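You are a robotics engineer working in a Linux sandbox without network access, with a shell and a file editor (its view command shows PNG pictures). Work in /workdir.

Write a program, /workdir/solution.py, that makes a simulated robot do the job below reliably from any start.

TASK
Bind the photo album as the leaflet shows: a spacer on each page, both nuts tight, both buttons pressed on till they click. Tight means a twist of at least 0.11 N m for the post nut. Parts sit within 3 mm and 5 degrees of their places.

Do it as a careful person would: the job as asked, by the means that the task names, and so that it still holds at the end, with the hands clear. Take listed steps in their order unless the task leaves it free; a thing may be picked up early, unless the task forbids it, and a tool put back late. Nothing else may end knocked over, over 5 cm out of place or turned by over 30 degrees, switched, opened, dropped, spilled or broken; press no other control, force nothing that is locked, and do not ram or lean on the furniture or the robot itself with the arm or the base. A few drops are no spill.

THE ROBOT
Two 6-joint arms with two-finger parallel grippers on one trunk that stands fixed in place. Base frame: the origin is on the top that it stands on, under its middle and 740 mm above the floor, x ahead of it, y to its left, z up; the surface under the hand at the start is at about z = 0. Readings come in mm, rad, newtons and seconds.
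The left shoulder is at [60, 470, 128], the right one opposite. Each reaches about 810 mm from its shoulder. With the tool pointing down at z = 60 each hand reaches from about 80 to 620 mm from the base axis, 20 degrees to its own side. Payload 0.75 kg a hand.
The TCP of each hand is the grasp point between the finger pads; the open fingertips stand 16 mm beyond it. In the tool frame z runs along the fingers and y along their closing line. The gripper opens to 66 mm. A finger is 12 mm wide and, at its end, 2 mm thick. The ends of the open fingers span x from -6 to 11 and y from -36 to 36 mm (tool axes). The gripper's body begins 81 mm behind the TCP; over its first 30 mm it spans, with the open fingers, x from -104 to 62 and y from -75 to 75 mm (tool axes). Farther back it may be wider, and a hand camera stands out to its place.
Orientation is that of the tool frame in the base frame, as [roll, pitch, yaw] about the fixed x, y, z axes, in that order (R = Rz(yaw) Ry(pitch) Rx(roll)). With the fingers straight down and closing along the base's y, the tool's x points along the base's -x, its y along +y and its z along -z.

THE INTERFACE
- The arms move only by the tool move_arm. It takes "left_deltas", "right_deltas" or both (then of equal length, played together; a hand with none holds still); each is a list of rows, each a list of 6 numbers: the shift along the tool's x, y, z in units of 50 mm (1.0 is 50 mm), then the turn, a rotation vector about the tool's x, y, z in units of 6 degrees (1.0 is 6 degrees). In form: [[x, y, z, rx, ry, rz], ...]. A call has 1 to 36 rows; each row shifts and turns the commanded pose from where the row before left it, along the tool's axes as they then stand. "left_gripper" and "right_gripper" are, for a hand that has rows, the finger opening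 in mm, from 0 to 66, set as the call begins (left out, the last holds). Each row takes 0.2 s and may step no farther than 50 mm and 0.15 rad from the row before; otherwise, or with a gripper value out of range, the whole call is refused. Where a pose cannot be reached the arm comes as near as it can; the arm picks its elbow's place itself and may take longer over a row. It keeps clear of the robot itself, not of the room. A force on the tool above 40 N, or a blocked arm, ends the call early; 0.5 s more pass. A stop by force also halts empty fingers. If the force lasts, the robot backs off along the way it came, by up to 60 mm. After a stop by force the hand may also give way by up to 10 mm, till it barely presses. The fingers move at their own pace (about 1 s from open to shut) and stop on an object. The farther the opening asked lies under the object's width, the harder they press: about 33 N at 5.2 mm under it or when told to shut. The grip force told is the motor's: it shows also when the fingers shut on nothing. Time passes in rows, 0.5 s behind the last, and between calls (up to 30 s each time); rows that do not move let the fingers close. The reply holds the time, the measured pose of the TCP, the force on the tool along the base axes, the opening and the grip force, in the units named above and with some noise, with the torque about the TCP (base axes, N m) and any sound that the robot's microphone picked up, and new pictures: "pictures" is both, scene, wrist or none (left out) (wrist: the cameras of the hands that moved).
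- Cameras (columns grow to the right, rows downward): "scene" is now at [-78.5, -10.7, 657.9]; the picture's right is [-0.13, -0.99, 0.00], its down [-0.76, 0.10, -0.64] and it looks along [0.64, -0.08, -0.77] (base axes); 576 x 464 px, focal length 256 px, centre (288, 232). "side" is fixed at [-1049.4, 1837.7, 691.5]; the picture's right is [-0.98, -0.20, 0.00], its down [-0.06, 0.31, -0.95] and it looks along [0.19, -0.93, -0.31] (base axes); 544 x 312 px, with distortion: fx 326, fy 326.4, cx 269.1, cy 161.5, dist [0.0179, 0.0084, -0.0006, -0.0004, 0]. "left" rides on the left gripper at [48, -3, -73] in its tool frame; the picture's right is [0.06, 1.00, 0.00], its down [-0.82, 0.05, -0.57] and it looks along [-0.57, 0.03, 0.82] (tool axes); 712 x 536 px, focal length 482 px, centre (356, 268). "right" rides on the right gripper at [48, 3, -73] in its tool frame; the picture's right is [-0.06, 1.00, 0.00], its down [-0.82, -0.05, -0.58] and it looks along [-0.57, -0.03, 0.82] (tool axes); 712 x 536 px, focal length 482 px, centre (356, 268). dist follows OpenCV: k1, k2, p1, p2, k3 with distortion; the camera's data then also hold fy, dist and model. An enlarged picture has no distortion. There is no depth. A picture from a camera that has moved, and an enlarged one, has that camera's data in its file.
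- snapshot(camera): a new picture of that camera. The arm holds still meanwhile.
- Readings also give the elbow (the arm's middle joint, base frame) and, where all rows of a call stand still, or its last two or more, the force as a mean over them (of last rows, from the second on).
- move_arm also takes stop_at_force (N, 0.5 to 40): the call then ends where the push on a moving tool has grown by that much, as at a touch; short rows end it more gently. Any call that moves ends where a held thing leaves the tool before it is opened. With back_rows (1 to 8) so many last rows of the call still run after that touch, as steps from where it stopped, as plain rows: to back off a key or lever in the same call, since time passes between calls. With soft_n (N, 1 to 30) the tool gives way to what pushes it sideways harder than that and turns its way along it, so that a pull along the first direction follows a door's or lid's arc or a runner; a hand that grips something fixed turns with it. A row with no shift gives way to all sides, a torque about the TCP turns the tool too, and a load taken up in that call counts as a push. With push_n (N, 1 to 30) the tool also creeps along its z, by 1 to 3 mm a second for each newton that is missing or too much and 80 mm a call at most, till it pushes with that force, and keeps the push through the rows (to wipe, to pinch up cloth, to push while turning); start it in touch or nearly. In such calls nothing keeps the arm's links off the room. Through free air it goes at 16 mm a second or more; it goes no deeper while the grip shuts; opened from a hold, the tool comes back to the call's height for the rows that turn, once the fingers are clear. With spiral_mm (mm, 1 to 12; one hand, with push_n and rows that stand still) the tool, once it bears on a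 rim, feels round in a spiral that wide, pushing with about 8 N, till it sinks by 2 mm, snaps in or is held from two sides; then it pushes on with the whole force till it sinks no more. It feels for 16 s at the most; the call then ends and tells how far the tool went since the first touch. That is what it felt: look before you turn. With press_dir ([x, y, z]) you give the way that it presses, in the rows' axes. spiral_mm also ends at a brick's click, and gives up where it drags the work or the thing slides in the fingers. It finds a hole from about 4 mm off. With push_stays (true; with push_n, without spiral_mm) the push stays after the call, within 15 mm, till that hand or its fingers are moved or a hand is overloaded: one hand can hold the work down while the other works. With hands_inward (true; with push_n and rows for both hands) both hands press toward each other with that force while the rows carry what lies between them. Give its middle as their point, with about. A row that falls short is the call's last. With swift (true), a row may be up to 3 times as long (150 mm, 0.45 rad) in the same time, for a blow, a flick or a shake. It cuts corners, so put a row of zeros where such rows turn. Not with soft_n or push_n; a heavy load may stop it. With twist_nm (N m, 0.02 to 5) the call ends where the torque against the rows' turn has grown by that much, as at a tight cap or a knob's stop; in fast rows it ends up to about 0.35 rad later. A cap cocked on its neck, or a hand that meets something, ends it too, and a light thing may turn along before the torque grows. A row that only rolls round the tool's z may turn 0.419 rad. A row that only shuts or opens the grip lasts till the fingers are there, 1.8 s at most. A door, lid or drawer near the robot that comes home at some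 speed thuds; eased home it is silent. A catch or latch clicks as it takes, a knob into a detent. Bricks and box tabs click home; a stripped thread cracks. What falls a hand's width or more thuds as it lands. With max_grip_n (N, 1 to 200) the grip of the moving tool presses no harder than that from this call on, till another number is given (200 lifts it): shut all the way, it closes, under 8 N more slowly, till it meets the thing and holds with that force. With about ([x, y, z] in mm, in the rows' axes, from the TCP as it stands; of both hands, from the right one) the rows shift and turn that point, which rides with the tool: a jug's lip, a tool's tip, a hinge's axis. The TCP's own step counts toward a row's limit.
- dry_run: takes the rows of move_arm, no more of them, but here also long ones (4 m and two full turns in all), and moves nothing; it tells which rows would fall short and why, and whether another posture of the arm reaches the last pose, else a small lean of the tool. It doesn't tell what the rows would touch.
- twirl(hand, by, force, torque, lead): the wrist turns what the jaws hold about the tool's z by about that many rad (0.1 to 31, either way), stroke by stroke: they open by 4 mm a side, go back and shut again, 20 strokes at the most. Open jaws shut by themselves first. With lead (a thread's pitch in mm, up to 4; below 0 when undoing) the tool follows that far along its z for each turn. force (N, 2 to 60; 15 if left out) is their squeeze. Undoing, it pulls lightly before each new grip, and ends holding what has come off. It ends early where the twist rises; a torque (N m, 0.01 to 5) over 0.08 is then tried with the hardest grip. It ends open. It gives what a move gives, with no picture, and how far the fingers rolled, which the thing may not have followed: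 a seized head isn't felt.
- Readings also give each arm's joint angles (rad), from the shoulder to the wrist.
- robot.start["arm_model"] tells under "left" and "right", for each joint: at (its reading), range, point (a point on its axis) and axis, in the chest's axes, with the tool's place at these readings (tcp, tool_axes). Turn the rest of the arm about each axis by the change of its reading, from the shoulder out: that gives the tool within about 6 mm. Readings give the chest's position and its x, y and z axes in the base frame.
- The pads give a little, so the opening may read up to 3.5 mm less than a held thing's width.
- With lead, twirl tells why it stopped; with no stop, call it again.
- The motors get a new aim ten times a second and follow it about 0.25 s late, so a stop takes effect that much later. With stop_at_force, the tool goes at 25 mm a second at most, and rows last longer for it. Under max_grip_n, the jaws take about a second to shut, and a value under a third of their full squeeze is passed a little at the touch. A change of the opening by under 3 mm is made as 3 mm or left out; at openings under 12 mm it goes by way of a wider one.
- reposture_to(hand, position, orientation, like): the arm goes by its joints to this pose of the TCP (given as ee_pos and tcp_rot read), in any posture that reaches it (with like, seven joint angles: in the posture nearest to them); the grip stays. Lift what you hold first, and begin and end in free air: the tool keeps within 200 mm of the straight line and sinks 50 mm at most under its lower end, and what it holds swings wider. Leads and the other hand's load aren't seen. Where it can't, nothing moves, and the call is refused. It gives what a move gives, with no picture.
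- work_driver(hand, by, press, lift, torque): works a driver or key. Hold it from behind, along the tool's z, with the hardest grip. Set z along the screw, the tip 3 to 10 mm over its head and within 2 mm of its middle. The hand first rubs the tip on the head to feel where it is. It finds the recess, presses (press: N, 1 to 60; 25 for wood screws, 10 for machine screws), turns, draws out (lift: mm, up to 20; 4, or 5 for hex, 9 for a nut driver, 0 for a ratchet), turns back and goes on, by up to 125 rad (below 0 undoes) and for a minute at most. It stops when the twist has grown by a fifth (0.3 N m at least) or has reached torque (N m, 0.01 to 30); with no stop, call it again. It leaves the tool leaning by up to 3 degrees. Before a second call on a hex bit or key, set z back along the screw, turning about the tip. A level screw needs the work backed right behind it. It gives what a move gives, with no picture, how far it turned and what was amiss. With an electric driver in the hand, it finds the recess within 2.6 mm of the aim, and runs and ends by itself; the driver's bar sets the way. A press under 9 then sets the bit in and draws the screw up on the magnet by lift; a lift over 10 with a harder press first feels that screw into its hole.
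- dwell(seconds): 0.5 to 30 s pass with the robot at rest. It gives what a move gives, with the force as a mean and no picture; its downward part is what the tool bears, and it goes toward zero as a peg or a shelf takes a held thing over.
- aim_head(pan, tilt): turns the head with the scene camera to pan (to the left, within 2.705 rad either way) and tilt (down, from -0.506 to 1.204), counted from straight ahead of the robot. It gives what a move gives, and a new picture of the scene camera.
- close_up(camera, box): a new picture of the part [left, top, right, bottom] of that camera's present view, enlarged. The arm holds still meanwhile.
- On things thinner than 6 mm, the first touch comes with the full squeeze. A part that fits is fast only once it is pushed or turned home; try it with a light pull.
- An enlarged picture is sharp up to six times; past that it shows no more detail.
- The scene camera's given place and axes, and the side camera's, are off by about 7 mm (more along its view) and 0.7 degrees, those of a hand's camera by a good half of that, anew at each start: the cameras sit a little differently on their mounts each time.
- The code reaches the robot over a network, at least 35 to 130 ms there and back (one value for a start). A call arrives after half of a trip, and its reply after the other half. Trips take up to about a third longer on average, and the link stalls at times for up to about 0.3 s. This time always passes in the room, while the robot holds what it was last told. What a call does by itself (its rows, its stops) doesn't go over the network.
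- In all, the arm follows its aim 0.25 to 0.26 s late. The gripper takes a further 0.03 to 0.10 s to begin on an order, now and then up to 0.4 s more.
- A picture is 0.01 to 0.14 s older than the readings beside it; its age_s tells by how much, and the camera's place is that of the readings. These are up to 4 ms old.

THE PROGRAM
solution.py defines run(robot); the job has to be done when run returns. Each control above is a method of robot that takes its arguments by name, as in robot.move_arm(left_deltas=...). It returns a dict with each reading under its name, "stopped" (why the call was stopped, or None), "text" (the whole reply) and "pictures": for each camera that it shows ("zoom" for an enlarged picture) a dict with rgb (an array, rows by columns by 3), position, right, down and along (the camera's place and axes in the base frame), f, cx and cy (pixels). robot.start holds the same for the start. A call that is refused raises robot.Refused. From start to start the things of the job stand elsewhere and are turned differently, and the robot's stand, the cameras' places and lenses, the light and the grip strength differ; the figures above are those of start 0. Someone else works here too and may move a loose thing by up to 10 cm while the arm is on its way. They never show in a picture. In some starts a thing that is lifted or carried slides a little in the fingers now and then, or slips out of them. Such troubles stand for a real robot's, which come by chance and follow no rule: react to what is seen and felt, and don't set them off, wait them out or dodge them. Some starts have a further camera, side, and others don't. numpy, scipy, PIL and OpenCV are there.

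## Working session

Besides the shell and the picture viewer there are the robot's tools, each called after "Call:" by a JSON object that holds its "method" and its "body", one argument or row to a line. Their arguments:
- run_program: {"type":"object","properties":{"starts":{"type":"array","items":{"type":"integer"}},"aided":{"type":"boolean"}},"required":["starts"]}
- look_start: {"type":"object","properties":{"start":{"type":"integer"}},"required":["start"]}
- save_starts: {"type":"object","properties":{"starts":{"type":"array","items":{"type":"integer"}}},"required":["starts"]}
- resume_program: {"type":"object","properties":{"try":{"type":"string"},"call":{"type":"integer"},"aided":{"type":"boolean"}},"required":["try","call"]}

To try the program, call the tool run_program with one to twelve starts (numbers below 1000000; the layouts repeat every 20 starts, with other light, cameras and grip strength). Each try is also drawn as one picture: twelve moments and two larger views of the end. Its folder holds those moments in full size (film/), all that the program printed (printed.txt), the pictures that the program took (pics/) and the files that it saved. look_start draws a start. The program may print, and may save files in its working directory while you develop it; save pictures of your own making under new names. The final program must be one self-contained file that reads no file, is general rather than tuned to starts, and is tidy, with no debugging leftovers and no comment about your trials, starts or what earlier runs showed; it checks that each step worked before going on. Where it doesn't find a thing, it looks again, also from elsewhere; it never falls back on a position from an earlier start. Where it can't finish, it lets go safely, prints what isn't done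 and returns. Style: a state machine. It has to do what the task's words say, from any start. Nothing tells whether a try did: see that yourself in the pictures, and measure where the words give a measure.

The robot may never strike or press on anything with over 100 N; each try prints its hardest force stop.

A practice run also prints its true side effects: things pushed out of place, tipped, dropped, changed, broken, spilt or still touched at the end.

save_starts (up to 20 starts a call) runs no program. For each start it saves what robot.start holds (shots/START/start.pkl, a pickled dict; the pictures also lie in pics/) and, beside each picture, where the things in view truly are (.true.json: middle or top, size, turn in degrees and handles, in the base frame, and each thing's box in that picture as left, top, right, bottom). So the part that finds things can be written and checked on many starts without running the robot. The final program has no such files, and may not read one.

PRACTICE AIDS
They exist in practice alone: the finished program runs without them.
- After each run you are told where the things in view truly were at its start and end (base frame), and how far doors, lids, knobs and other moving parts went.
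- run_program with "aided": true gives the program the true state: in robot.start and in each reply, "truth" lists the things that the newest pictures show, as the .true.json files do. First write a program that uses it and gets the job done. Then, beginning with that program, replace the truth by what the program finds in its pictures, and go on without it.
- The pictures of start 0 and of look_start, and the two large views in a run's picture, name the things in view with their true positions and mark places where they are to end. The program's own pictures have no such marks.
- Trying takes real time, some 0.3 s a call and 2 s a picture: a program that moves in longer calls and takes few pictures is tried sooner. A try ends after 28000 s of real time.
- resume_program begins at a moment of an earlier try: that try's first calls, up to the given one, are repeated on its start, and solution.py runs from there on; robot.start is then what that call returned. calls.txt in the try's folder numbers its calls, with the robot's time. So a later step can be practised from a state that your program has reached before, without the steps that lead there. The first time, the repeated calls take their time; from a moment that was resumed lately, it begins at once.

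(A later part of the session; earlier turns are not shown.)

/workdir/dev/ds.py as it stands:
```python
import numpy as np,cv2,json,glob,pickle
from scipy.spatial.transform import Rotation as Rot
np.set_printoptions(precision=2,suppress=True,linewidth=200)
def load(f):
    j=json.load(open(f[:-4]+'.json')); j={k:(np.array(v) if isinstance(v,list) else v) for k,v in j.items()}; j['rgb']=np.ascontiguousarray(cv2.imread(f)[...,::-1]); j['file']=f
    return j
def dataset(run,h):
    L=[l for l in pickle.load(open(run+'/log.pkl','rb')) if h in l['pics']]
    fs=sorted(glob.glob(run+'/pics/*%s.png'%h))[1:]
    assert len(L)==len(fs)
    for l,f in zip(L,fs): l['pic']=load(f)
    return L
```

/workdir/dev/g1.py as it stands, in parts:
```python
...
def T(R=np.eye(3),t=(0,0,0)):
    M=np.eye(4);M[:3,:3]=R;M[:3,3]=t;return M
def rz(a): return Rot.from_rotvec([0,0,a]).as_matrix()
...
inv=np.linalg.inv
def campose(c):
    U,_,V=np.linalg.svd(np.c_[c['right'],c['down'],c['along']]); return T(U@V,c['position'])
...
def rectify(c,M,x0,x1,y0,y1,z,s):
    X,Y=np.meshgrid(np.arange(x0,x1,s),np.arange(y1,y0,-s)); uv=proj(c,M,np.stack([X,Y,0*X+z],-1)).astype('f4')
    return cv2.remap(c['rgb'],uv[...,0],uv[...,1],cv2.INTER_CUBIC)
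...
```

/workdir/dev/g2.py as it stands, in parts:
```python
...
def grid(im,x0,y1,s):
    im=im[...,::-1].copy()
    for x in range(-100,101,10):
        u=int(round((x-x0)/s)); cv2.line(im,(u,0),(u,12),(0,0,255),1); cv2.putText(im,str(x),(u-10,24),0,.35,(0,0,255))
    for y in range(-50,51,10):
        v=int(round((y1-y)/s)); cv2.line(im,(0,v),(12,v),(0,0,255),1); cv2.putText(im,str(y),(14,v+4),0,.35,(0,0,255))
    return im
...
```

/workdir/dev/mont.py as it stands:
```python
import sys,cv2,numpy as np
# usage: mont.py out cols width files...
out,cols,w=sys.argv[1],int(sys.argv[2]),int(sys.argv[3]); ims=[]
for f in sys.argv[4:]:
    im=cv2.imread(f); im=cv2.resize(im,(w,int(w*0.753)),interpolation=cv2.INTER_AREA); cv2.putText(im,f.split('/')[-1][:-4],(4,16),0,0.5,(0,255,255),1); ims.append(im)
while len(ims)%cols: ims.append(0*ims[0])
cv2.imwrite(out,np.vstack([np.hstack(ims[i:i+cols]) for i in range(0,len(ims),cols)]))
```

View /workdir/v/a.png

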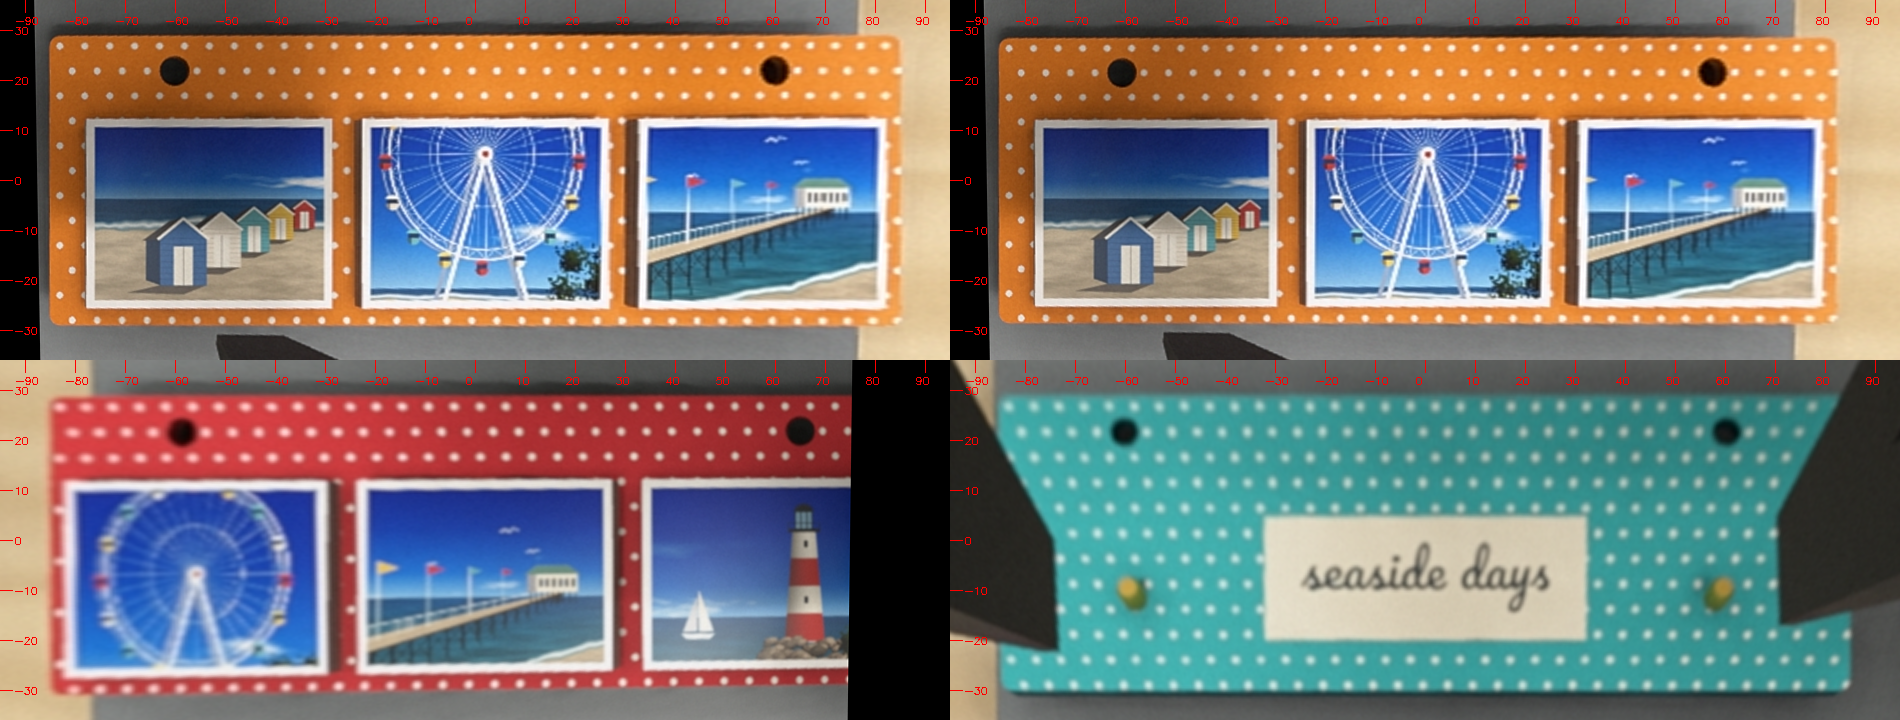

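View /workdir/v/b.png

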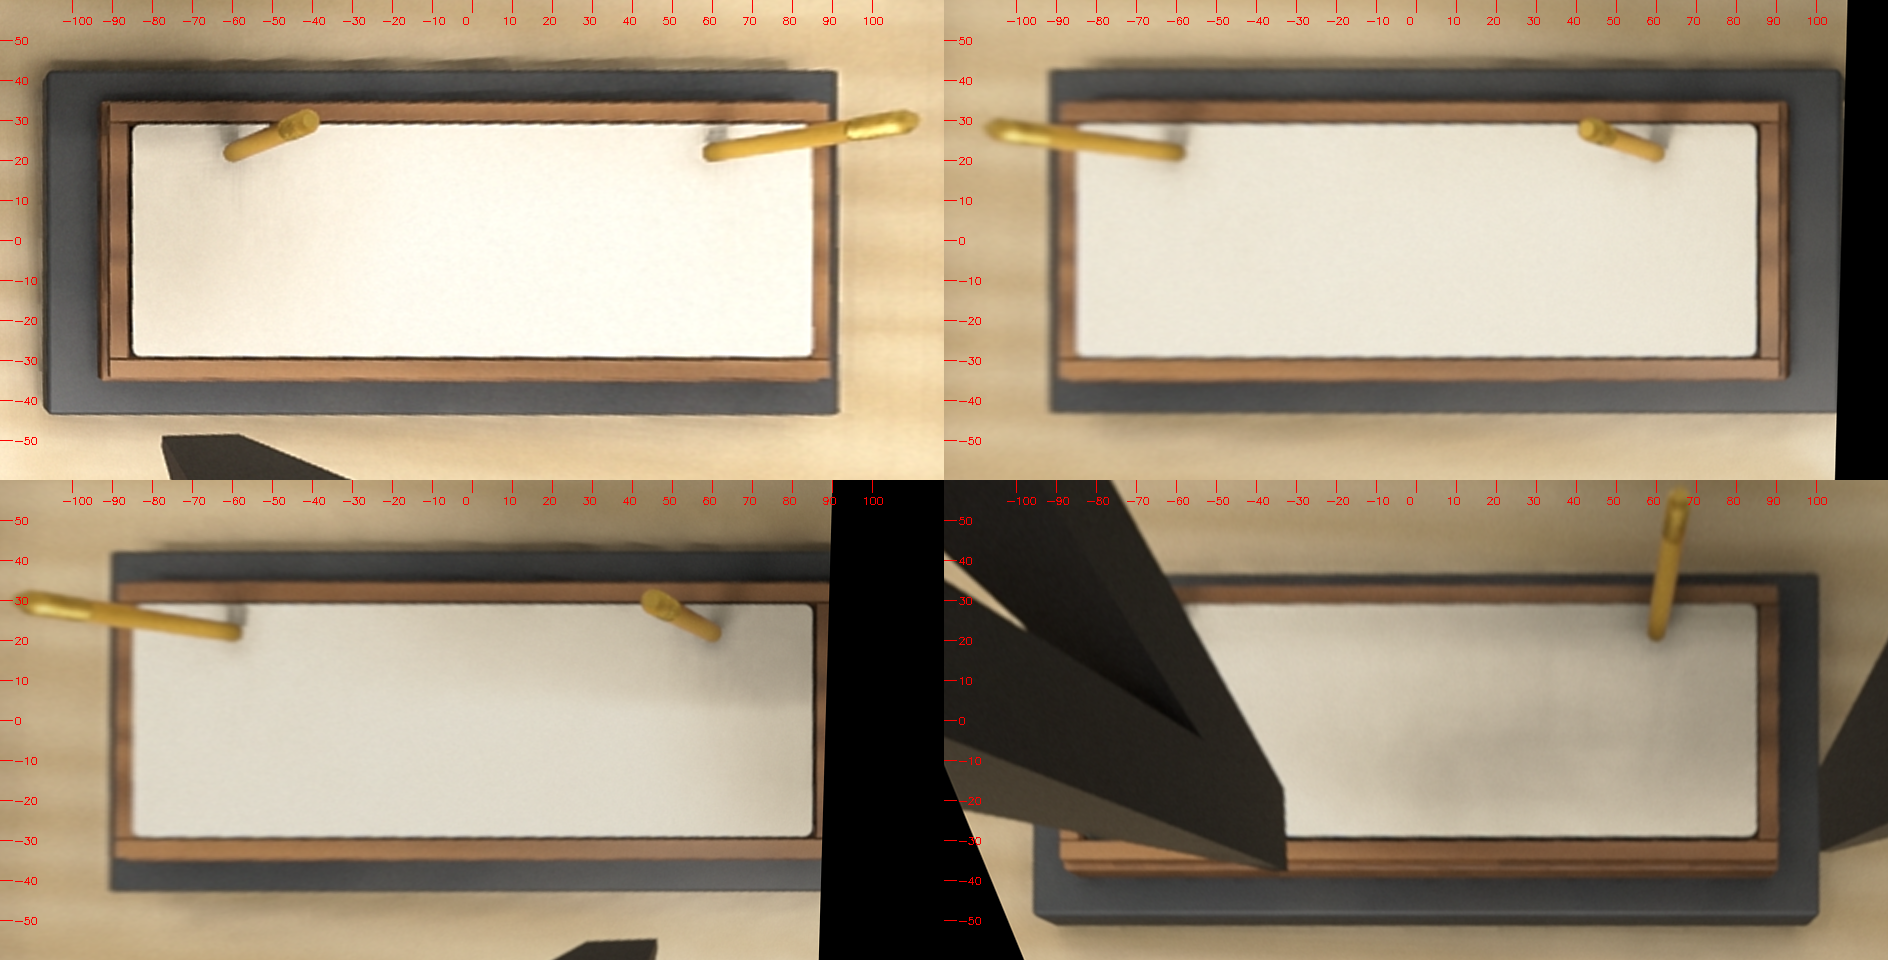

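```bash
cd /workdir; python - <<'EOF'
import cv2,numpy as np
ims=[]
for f in('runs/007_start18/pics/062_left.png','runs/007_start18/pics/063_left.png','runs/007_start19/pics/127_right.png','runs/007_start19/pics/128_right.png'):
    im=cv2.imread(f)[130:290,240:540]; im=(255*(im/255)**.6).astype('u1'); ims.append(cv2.resize(im,None,fx=3,fy=3,interpolation=cv2.INTER_CUBIC))
cv2.imwrite('v/a.png',np.vstack([np.hstack(ims[:2]),np.hstack(ims[2:])]))
EOF
python dev/mont.py v/b.png 3 600 runs/004_start0/pics/00[3478]_*.png runs/004_start0/pics/054_zoom.png runs/004_start0/pics/058_right.png; ls runs/004_start0/pics/*.png | tail -8
```

```text
runs/004_start0/pics/044_right.png
runs/004_start0/pics/047_right.png
runs/004_start0/pics/049_right.png
runs/004_start0/pics/051_right.png
runs/004_start0/pics/052_right.png
runs/004_start0/pics/054_zoom.png
runs/004_start0/pics/056_right.png
runs/004_start0/pics/058_right.png
```

View /workdir/v/a.png

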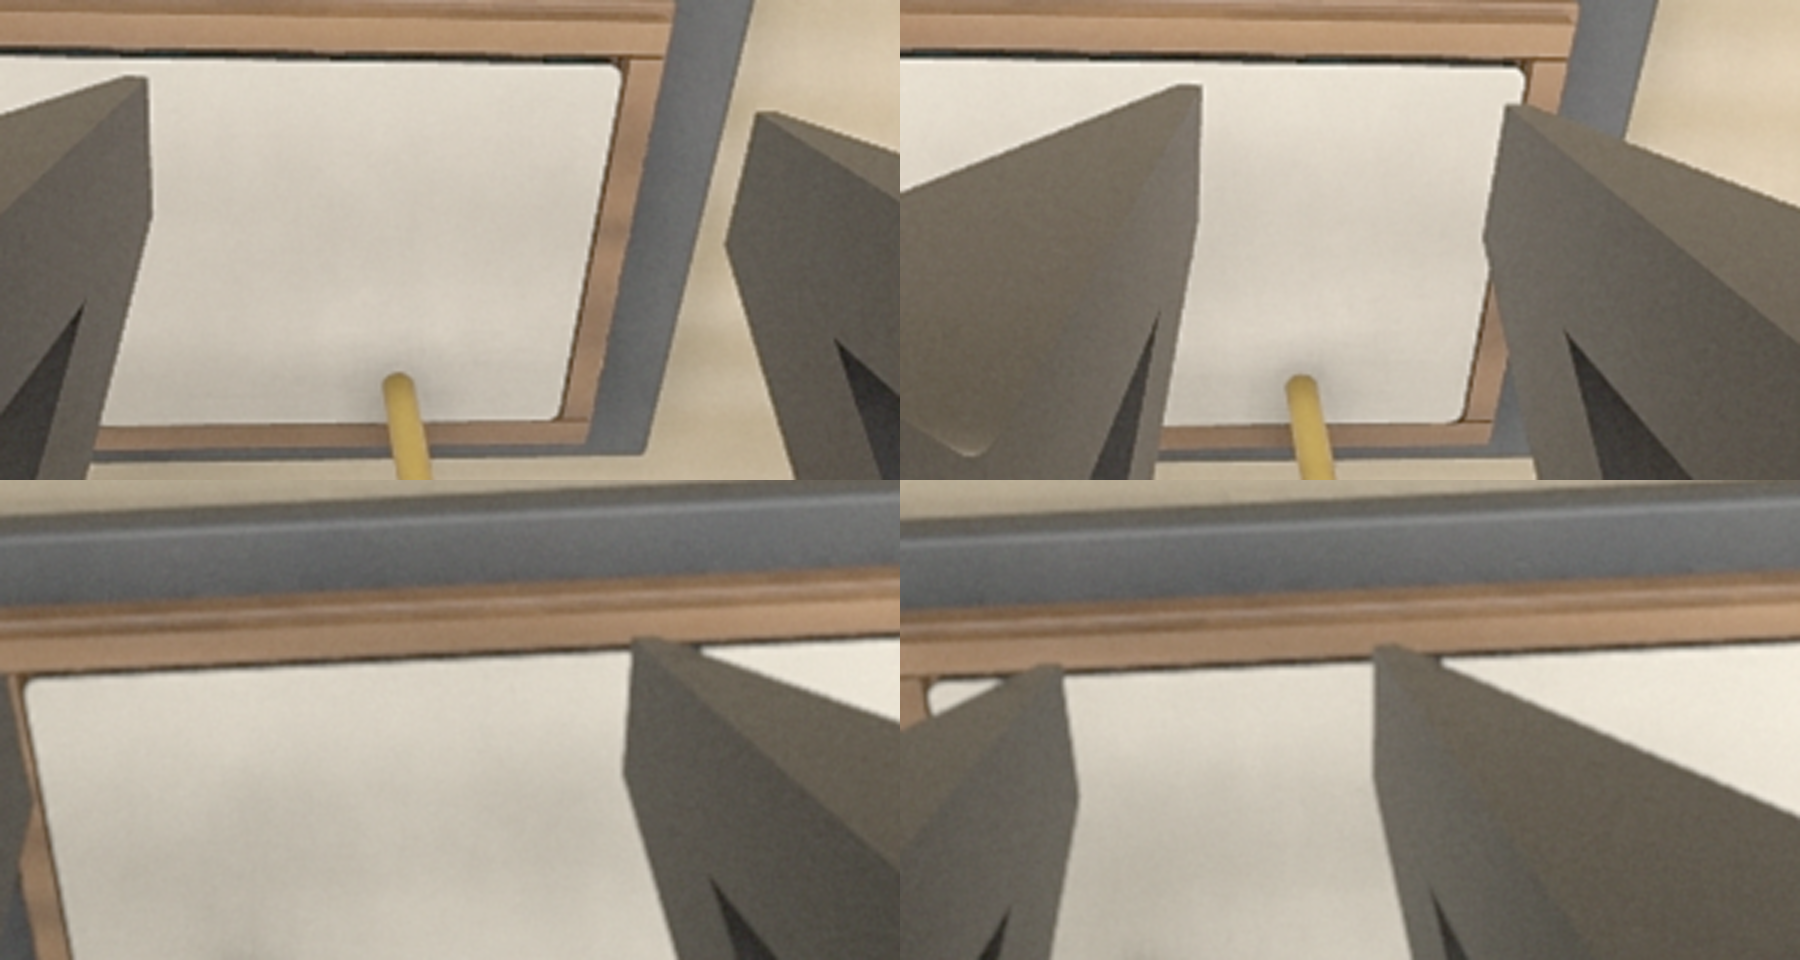

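View /workdir/v/b.png

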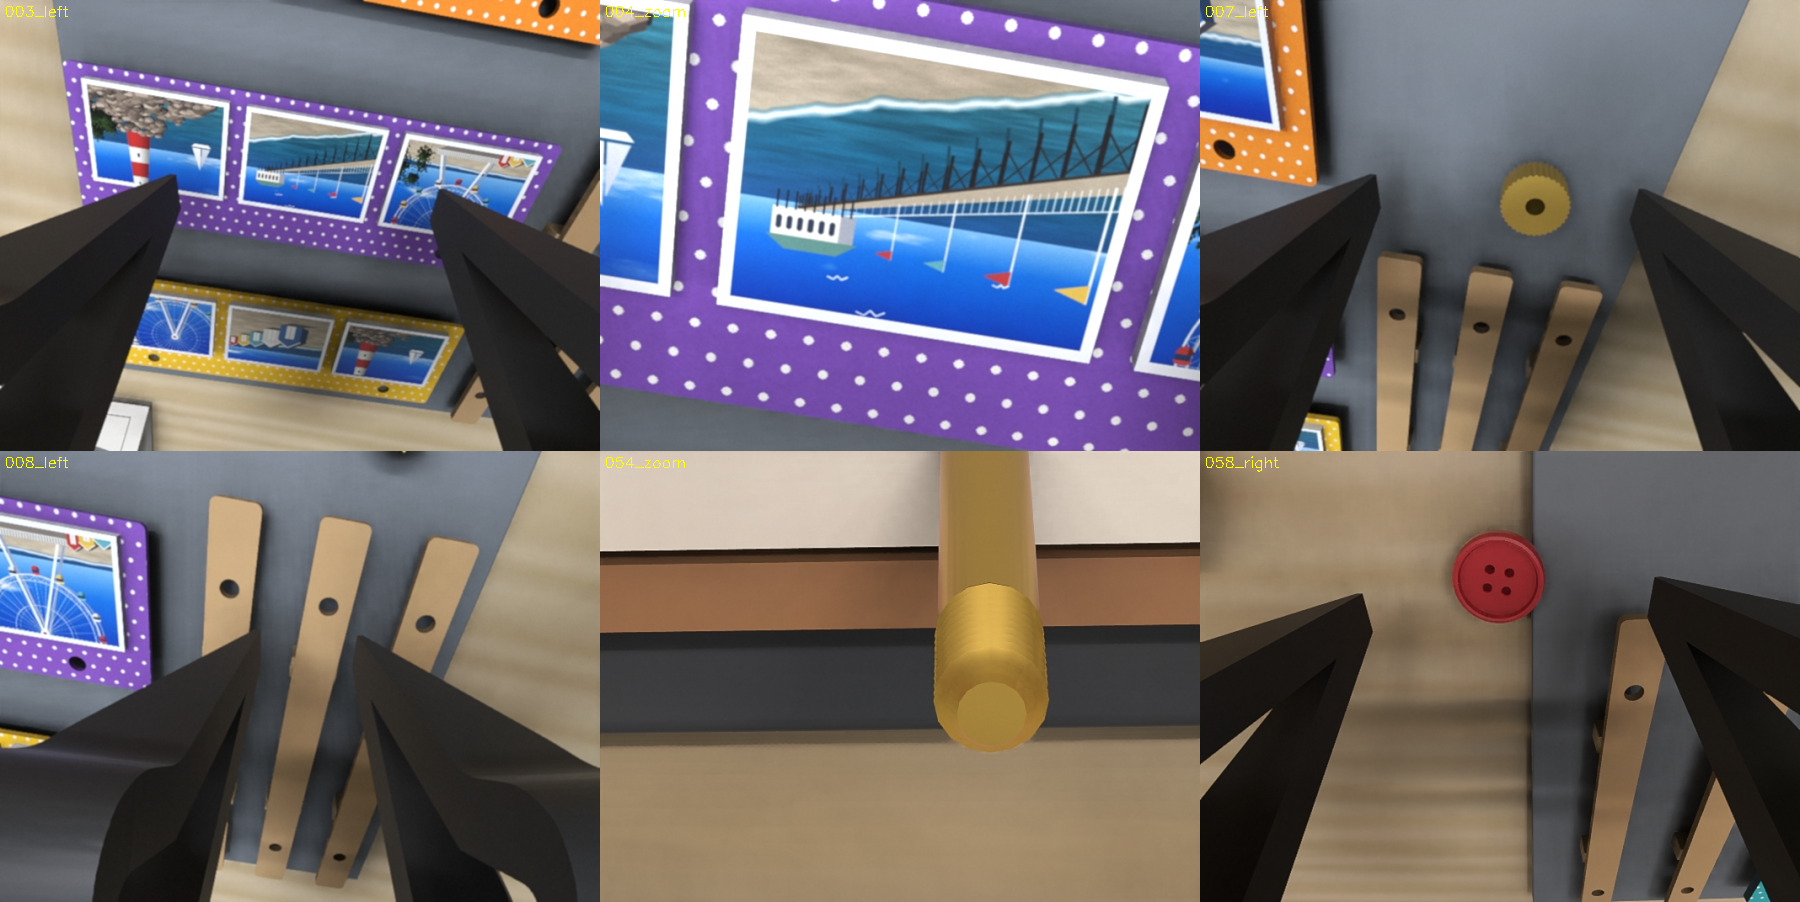

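```bash
cd /workdir
python - <<'EOF'
import sys; sys.path.insert(0,'dev')
from g1 import *
ims=[]
for S in range(20):
    c=load('shots/%d/pics/000_scene.png'%S); C=campose(c)
    im=rectify(c,inv(C)@T(rz(-np.pi/2)),-560,620,0,600,10,2.6); im=im[...,::-1].copy(); cv2.putText(im,str(S),(4,16),0,.6,(0,0,255),2); ims.append(im)
cv2.imwrite('v/a.png',np.vstack([np.hstack(ims[i:i+4]) for i in range(0,20,4)]))
EOF
```

```text
(no output)
```

View /workdir/v/a.png

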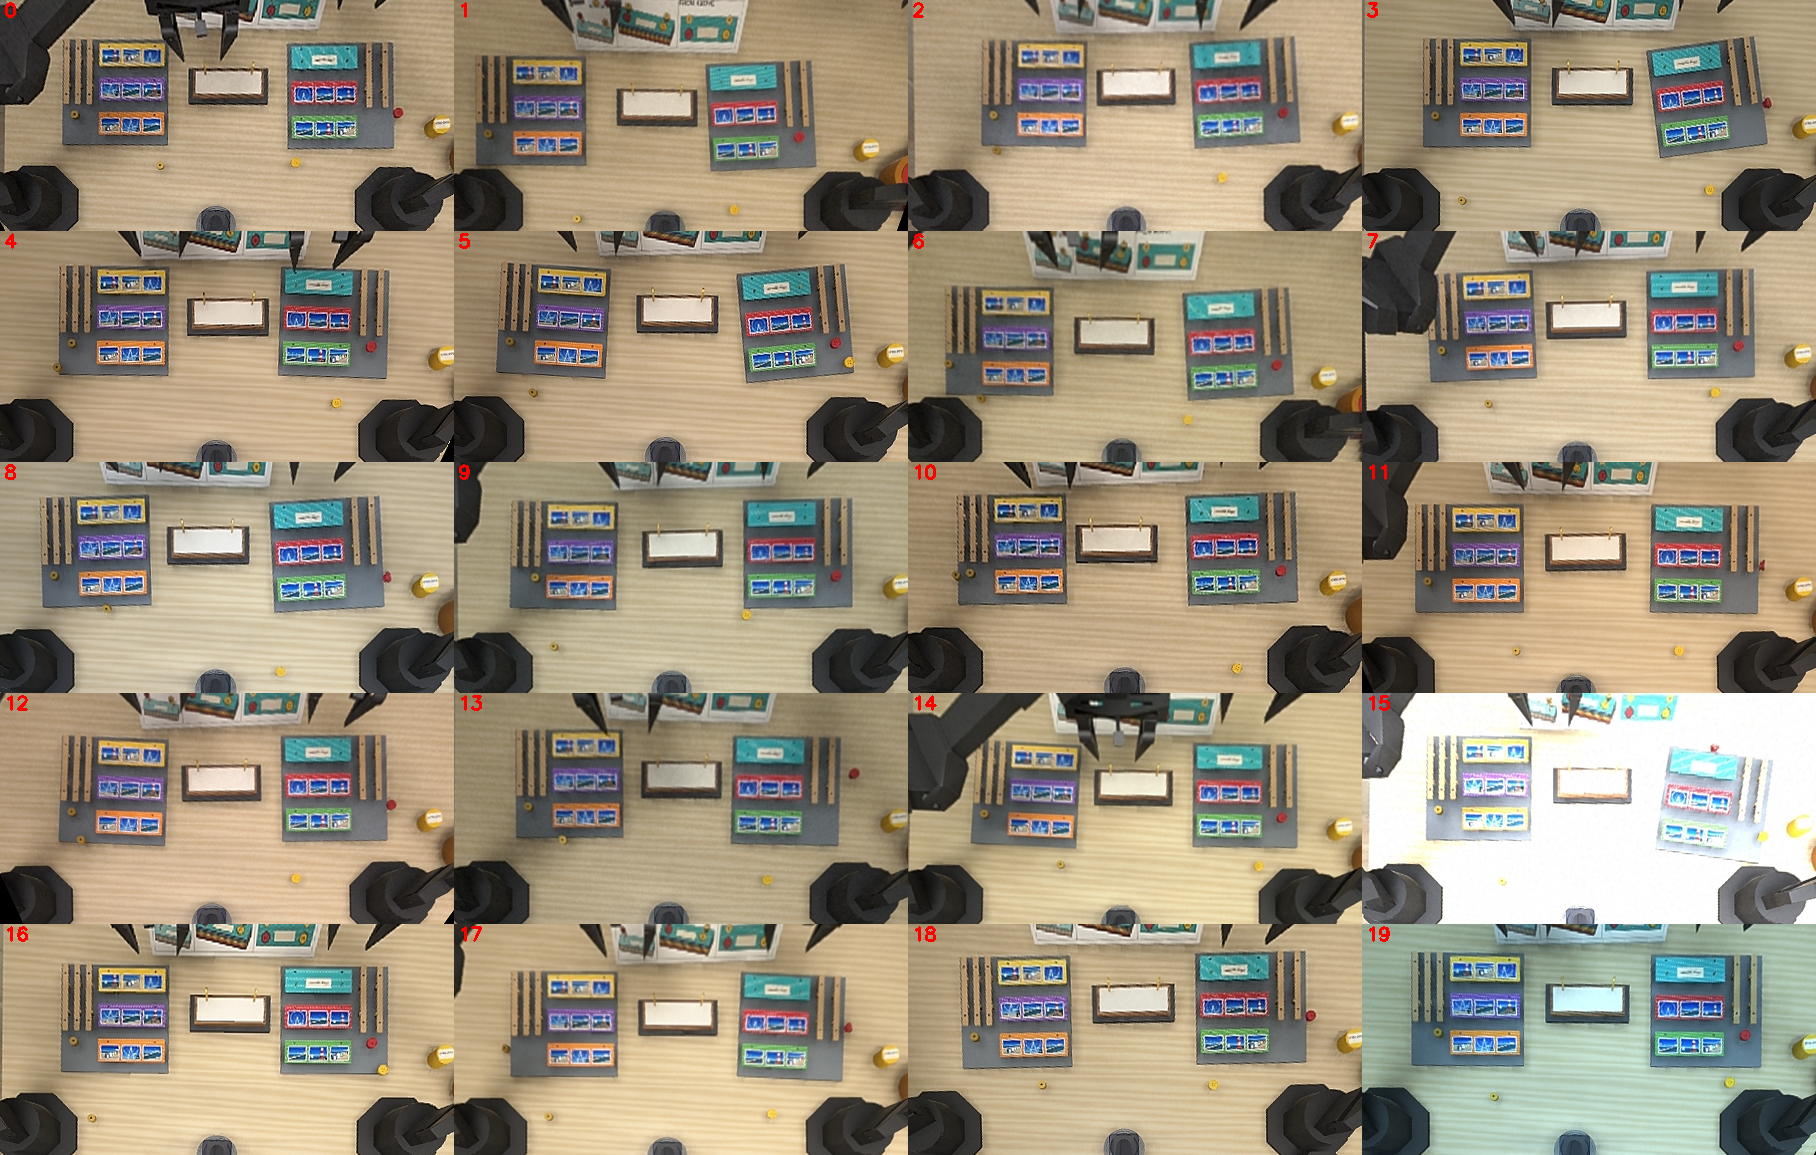

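Call:
{"method": "save_starts", "body": {
  "starts": [20,21,22,23,24,25,26,27,28,29,30,31,32,33,34,35,36,37,38,39]
}}

```text
shots/20: start.pkl, pics/000_scene.true.json, pics/000_right.true.json, pics/000_left.true.json, pics/000_side.true.json
shots/21: start.pkl, pics/000_scene.true.json, pics/000_right.true.json, pics/000_left.true.json, pics/000_side.true.json
shots/22: start.pkl, pics/000_scene.true.json, pics/000_right.true.json, pics/000_left.true.json, pics/000_side.true.json
shots/23: start.pkl, pics/000_scene.true.json, pics/000_right.true.json, pics/000_left.true.json, pics/000_side.true.json
shots/24: start.pkl, pics/000_scene.true.json, pics/000_right.true.json, pics/000_left.true.json, pics/000_side.true.json
shots/25: start.pkl, pics/000_scene.true.json, pics/000_right.true.json, pics/000_left.true.json, pics/000_side.true.json
shots/26: start.pkl, pics/000_scene.true.json, pics/000_right.true.json, pics/000_left.true.json, pics/000_side.true.json
shots/27: start.pkl, pics/000_scene.true.json, pics/000_right.true.json, pics/000_left.true.json, pics/000_side.true.json
shots/28: start.pkl, pics/000_scene.true.json, pics/000_right.true.json, pics/000_left.true.json, pics/000_side.true.json
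shots/29: start.pkl, pics/000_scene.true.json, pics/000_right.true.json, pics/000_left.true.json, pics/000_side.true.json
shots/30: start.pkl, pics/000_scene.true.json, pics/000_right.true.json, pics/000_left.true.json, pics/000_side.true.json
shots/31: start.pkl, pics/000_scene.true.json, pics/000_right.true.json, pics/000_left.true.json, pics/000_side.true.json
shots/32: start.pkl, pics/000_scene.true.json, pics/000_right.true.json, pics/000_left.true.json, pics/000_side.true.json
shots/33: start.pkl, pics/000_scene.true.json, pics/000_right.true.json, pics/000_left.true.json, pics/000_side.true.json
shots/34: start.pkl, pics/000_scene.true.json, pics/000_right.true.json, pics/000_left.true.json, pics/000_side.true.json
shots/35: start.pkl, pics/000_scene.true.json, pics/000_right.true.json, pics/000_left.true.json, pics/000_side.true.json
shots/36: start.pkl, pics/000_scene.true.json, pics/000_right.true.json, pics/000_left.true.json, pics/000_side.true.json
shots/37: start.pkl, pics/000_scene.true.json, pics/000_right.true.json, pics/000_left.true.json, pics/000_side.true.json
shots/38: start.pkl, pics/000_scene.true.json, pics/000_right.true.json, pics/000_left.true.json, pics/000_side.true.json
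shots/39: start.pkl, pics/000_scene.true.json, pics/000_right.true.json, pics/000_left.true.json, pics/000_side.true.json
```

Call:
{"method": "save_starts", "body": {
  "starts": [40,41,42,43,44,45,46,47,48,49,50,51,52,53,54,55,56,57,58,59]
}}

```text
shots/40: start.pkl, pics/000_scene.true.json, pics/000_right.true.json, pics/000_left.true.json, pics/000_side.true.json
shots/41: start.pkl, pics/000_scene.true.json, pics/000_right.true.json, pics/000_left.true.json, pics/000_side.true.json
shots/42: start.pkl, pics/000_scene.true.json, pics/000_right.true.json, pics/000_left.true.json, pics/000_side.true.json
shots/43: start.pkl, pics/000_scene.true.json, pics/000_right.true.json, pics/000_left.true.json, pics/000_side.true.json
shots/44: start.pkl, pics/000_scene.true.json, pics/000_right.true.json, pics/000_left.true.json, pics/000_side.true.json
shots/45: start.pkl, pics/000_scene.true.json, pics/000_right.true.json, pics/000_left.true.json, pics/000_side.true.json
shots/46: start.pkl, pics/000_scene.true.json, pics/000_right.true.json, pics/000_left.true.json, pics/000_side.true.json
shots/47: start.pkl, pics/000_scene.true.json, pics/000_right.true.json, pics/000_left.true.json, pics/000_side.true.json
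shots/48: start.pkl, pics/000_scene.true.json, pics/000_right.true.json, pics/000_left.true.json, pics/000_side.true.json
shots/49: start.pkl, pics/000_scene.true.json, pics/000_right.true.json, pics/000_left.true.json, pics/000_side.true.json
shots/50: start.pkl, pics/000_scene.true.json, pics/000_right.true.json, pics/000_left.true.json, pics/000_side.true.json
shots/51: start.pkl, pics/000_scene.true.json, pics/000_right.true.json, pics/000_left.true.json, pics/000_side.true.json
shots/52: start.pkl, pics/000_scene.true.json, pics/000_right.true.json, pics/000_left.true.json, pics/000_side.true.json
shots/53: start.pkl, pics/000_scene.true.json, pics/000_right.true.json, pics/000_left.true.json, pics/000_side.true.json
shots/54: start.pkl, pics/000_scene.true.json, pics/000_right.true.json, pics/000_left.true.json, pics/000_side.true.json
shots/55: start.pkl, pics/000_scene.true.json, pics/000_right.true.json, pics/000_left.true.json, pics/000_side.true.json
shots/56: start.pkl, pics/000_scene.true.json, pics/000_right.true.json, pics/000_left.true.json, pics/000_side.true.json
shots/57: start.pkl, pics/000_scene.true.json, pics/000_right.true.json, pics/000_left.true.json, pics/000_side.true.json
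shots/58: start.pkl, pics/000_scene.true.json, pics/000_right.true.json, pics/000_left.true.json, pics/000_side.true.json
shots/59: start.pkl, pics/000_scene.true.json, pics/000_right.true.json, pics/000_left.true.json, pics/000_side.true.json
```

```bash
cd /workdir; python - <<'EOF'
import cv2,numpy as np
ims=[]
for S in range(60):
    row=[]
    for c in('scene','left','right'):
        im=cv2.imread('shots/%d/pics/000_%s.png'%(S,c)); row.append(cv2.resize(im,(124,94),interpolation=cv2.INTER_AREA))
    im=np.hstack(row); cv2.putText(im,str(S),(2,14),0,.5,(0,0,255),2); ims.append(im)
cv2.imwrite('v/a.png',np.vstack([np.hstack(ims[i:i+5]) for i in range(0,60,5)]))
EOF
```

```text
(no output)
```

View /workdir/v/a.png

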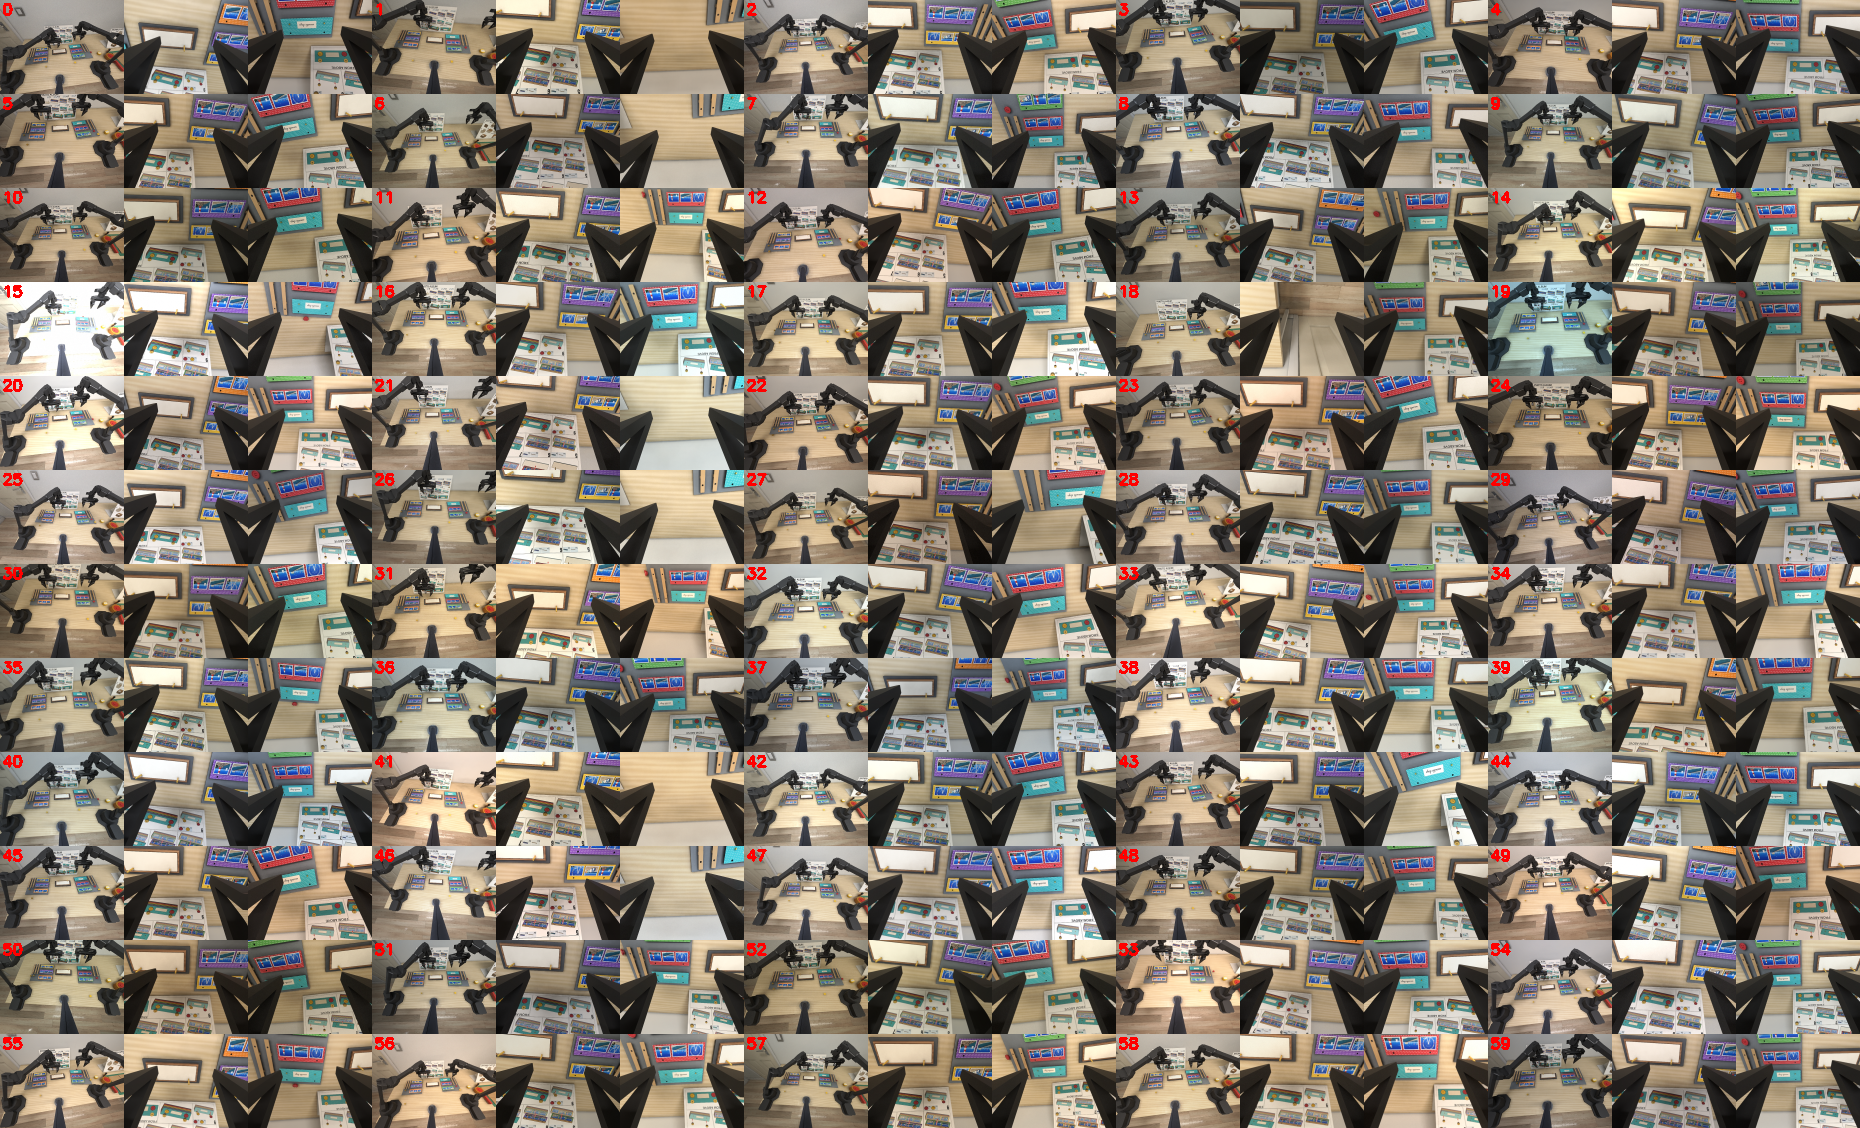

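```bash
mkdir -p /workdir/src; cd /workdir; cat > src/10_geom.py <<'EOF'
"""Binds the photo album: pages and spacers, the front cover, two nuts and two buttons.

Lengths are in mm and angles in rad. A pose is a 4 x 4 matrix in the base frame.
"""
import itertools
from dataclasses import dataclass

import cv2
import numpy as np
from numpy.linalg import inv, norm
from scipy.ndimage import gaussian_filter1d
from scipy.optimize import least_squares
from scipy.spatial.transform import Rotation

DEG = np.pi / 180
UP = np.array([0.0, 0.0, 1.0])


# ---------------------------------------------------------------- poses

def pose_of(position=(0, 0, 0), rotation=np.eye(3)):
    pose = np.eye(4)
    pose[:3, :3], pose[:3, 3] = rotation, position
    return pose


def rotation_of(vector):
    return cv2.Rodrigues(np.asarray(vector, float))[0]


def rotvec_of(rotation):
    return Rotation.from_matrix(rotation[:3, :3]).as_rotvec()


def shift(x=0, y=0, z=0):
    return pose_of((x, y, z))


def turn(x=0, y=0, z=0):
    return pose_of(rotation=rotation_of((x, y, z)))


def step_pose(step):
    """The pose of six numbers: a shift and a rotation vector."""
    return pose_of(step[:3], rotation_of(step[3:]))


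def step_between(a, b):
    """The six numbers that lead from pose a to pose b, in the axes of a."""
    relative = inv(a) @ b
    return np.r_[relative[:3, 3], rotvec_of(relative)]


def apply(pose, points):
    return np.asarray(points, float) @ pose[:3, :3].T + pose[:3, 3]


def nearest_rotation(matrix):
    u, _, vt = np.linalg.svd(matrix)
    return u @ vt


def level(position, yaw=0.0):
    """The pose of a thing that lies flat."""
    return pose_of(position) @ turn(z=yaw)


def pointing_down(position, yaw):
    """The pose of a tool with its fingers straight down and its x along the given bearing."""
    return level(position, yaw) @ np.diag([1.0, -1.0, -1.0, 1.0])


def yaw_of(pose):
    return np.arctan2(pose[1, 0], pose[0, 0])


def tilt_of(pose):
    return np.arccos(np.clip(pose[2, 2], -1, 1))


def wrapped(angle):
    return (angle + np.pi) % (2 * np.pi) - np.pi


def spread(across, height, tilt, yaw):
    """Standard deviations of the six numbers of a step."""
    return np.array([across, across, height, tilt * DEG, tilt * DEG, yaw * DEG], float)

EOF
cat > dev/g3.py <<'EOF'
import sys; sys.path.insert(0,'dev')
from g1 import *
out=pickle.load(open('v/g1.pkl','rb'))
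f,W,M,tag=out[18,'left'][1][8]; c=load(f)
for z in(2,2.4,2.8,3):
    im=rectify(c,M,-90,90,-32,32,z,.05)[...,0].astype(float)
    p=np.median(im[100+320:1000],0); g=gaussian_filter1d(p,3,order=1)
    from scipy.signal import find_peaks
    im=rectify(c,M,-90,90,-32,32,z,.05).min(2).astype(float)
    p=np.median(im[450:1100],0); g=gaussian_filter1d(p,3,order=1)
    print(z,'x',[(round(-90+.05*i,2),int(np.sign(g[i]))) for i in find_peaks(abs(g),height=4)[0]])
    p=np.median(im[:,300:1150],1); g=gaussian_filter1d(p,3,order=1)
    print(z,'y',[(round(32-.05*i,2),int(np.sign(g[i]))) for i in find_peaks(abs(g),height=2)[0]])
im=rectify(c,M,-66,-54,16,28,0,.05).max(2).astype(float); m=im<(im[120,120]+np.median(im))/2; yy,xx=np.nonzero(m); print('hole',-66+.05*xx.mean(),28-.05*yy.mean(),2*np.sqrt(m.sum()/np.pi)*.05)
for k in range(7,13):
    f,W,M,tag=out[19,'right'][1][k]; print(k,f,tag)
f,W,M,tag=out[19,'right'][1][11]; c=load(f)
im=rectify(c,M,-90,90,-32,32,0,.05)[...,0].astype(float)
p=np.median(im[600:1000],0); g=gaussian_filter1d(p,3,order=1)
print('x',[(round(-90+.05*i,2),int(np.sign(g[i]))) for i in find_peaks(abs(g),height=3)[0]])
p=np.median(im[:,1250:2350],1); g=gaussian_filter1d(p,3,order=1)
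print('y',[(round(32-.05*i,2),int(np.sign(g[i]))) for i in find_peaks(abs(g),height=2)[0]])
EOF
python dev/g3.py | sed 's/np.float64//g'
```

```text
2 x [((-87.65), 1), ((-78.1), 1), ((-76.4), -1), ((-36.05), 1), ((-34.25), -1), ((-31.35), 1), ((-29.65), -1), ((-23.85), 1), ((-22.05), -1), ((0.4), 1), ((23.15), 1), ((24.95), -1), ((30.65), 1), ((32.45), -1), ((77.65), 1), ((79.5), -1)]
2 y [((28.5), 1), ((28.05), -1), ((12.15), 1), ((10.45), -1), ((-3.65), -1), ((-8.25), 1), ((-9.35), -1), ((-23.6), 1), ((-25.25), -1), ((-28.3), 1), ((-28.8), 1)]
2.4 x [((-87.65), 1), ((-78.15), 1), ((-76.45), -1), ((-36.25), 1), ((-34.45), -1), ((-31.55), 1), ((-29.85), -1), ((-24.05), 1), ((-22.25), -1), ((0.1), 1), ((22.75), 1), ((24.55), -1), ((30.25), 1), ((32.05), -1), ((77.1), 1), ((78.95), -1)]
2.4 y [((28.4), 1), ((27.95), -1), ((12.1), 1), ((10.4), -1), ((-3.65), -1), ((-8.2), 1), ((-9.3), -1), ((-23.5), 1), ((-25.15), -1), ((-28.2), 1), ((-28.7), 1)]
2.8 x [((-87.65), 1), ((-78.2), 1), ((-76.55), -1), ((-36.4), 1), ((-34.6), -1), ((-31.75), 1), ((-30.05), -1), ((-24.3), 1), ((-22.5), -1), ((-0.2), 1), ((22.4), 1), ((24.2), -1), ((29.85), 1), ((31.65), -1), ((76.55), 1), ((78.4), -1)]
2.8 y [((28.3), 1), ((27.85), -1), ((12.05), 1), ((10.35), -1), ((-3.65), -1), ((-8.15), 1), ((-9.25), -1), ((-23.45), 1), ((-25.1), -1), ((-28.1), 1), ((-28.6), 1)]
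3 x [((-87.7), 1), ((-78.25), 1), ((-76.55), -1), ((-36.5), 1), ((-34.7), -1), ((-31.85), 1), ((-30.15), -1), ((-24.4), 1), ((-22.6), -1), ((-0.35), 1), ((22.2), 1), ((24.0), -1), ((29.65), 1), ((31.45), -1), ((76.25), 1), ((78.15), -1)]
3 y [((28.25), 1), ((27.8), -1), ((12.05), 1), ((10.35), -1), ((-3.65), -1), ((-8.1), 1), ((-9.25), -1), ((-23.4), 1), ((-25.05), -1), ((-28.05), 1), ((-28.55), 1)]
hole -60.175441931191784 21.859765253754038 5.787276235351001
7 runs/007_start19/pics/070_right.png page270
8 runs/007_start19/pics/072_right.png page270
9 runs/007_start19/pics/074_right.png page360
10 runs/007_start19/pics/077_right.png page360
11 runs/007_start19/pics/079_right.png page450
12 runs/007_start19/pics/081_right.png page450
x [((-33.15), 1), ((31.15), -1), ((81.6), -1)]
y [((5.1), 1), ((-5.1), -1), ((-8.4), -1), ((-9.2), 1), ((-19.15), -1)]
```

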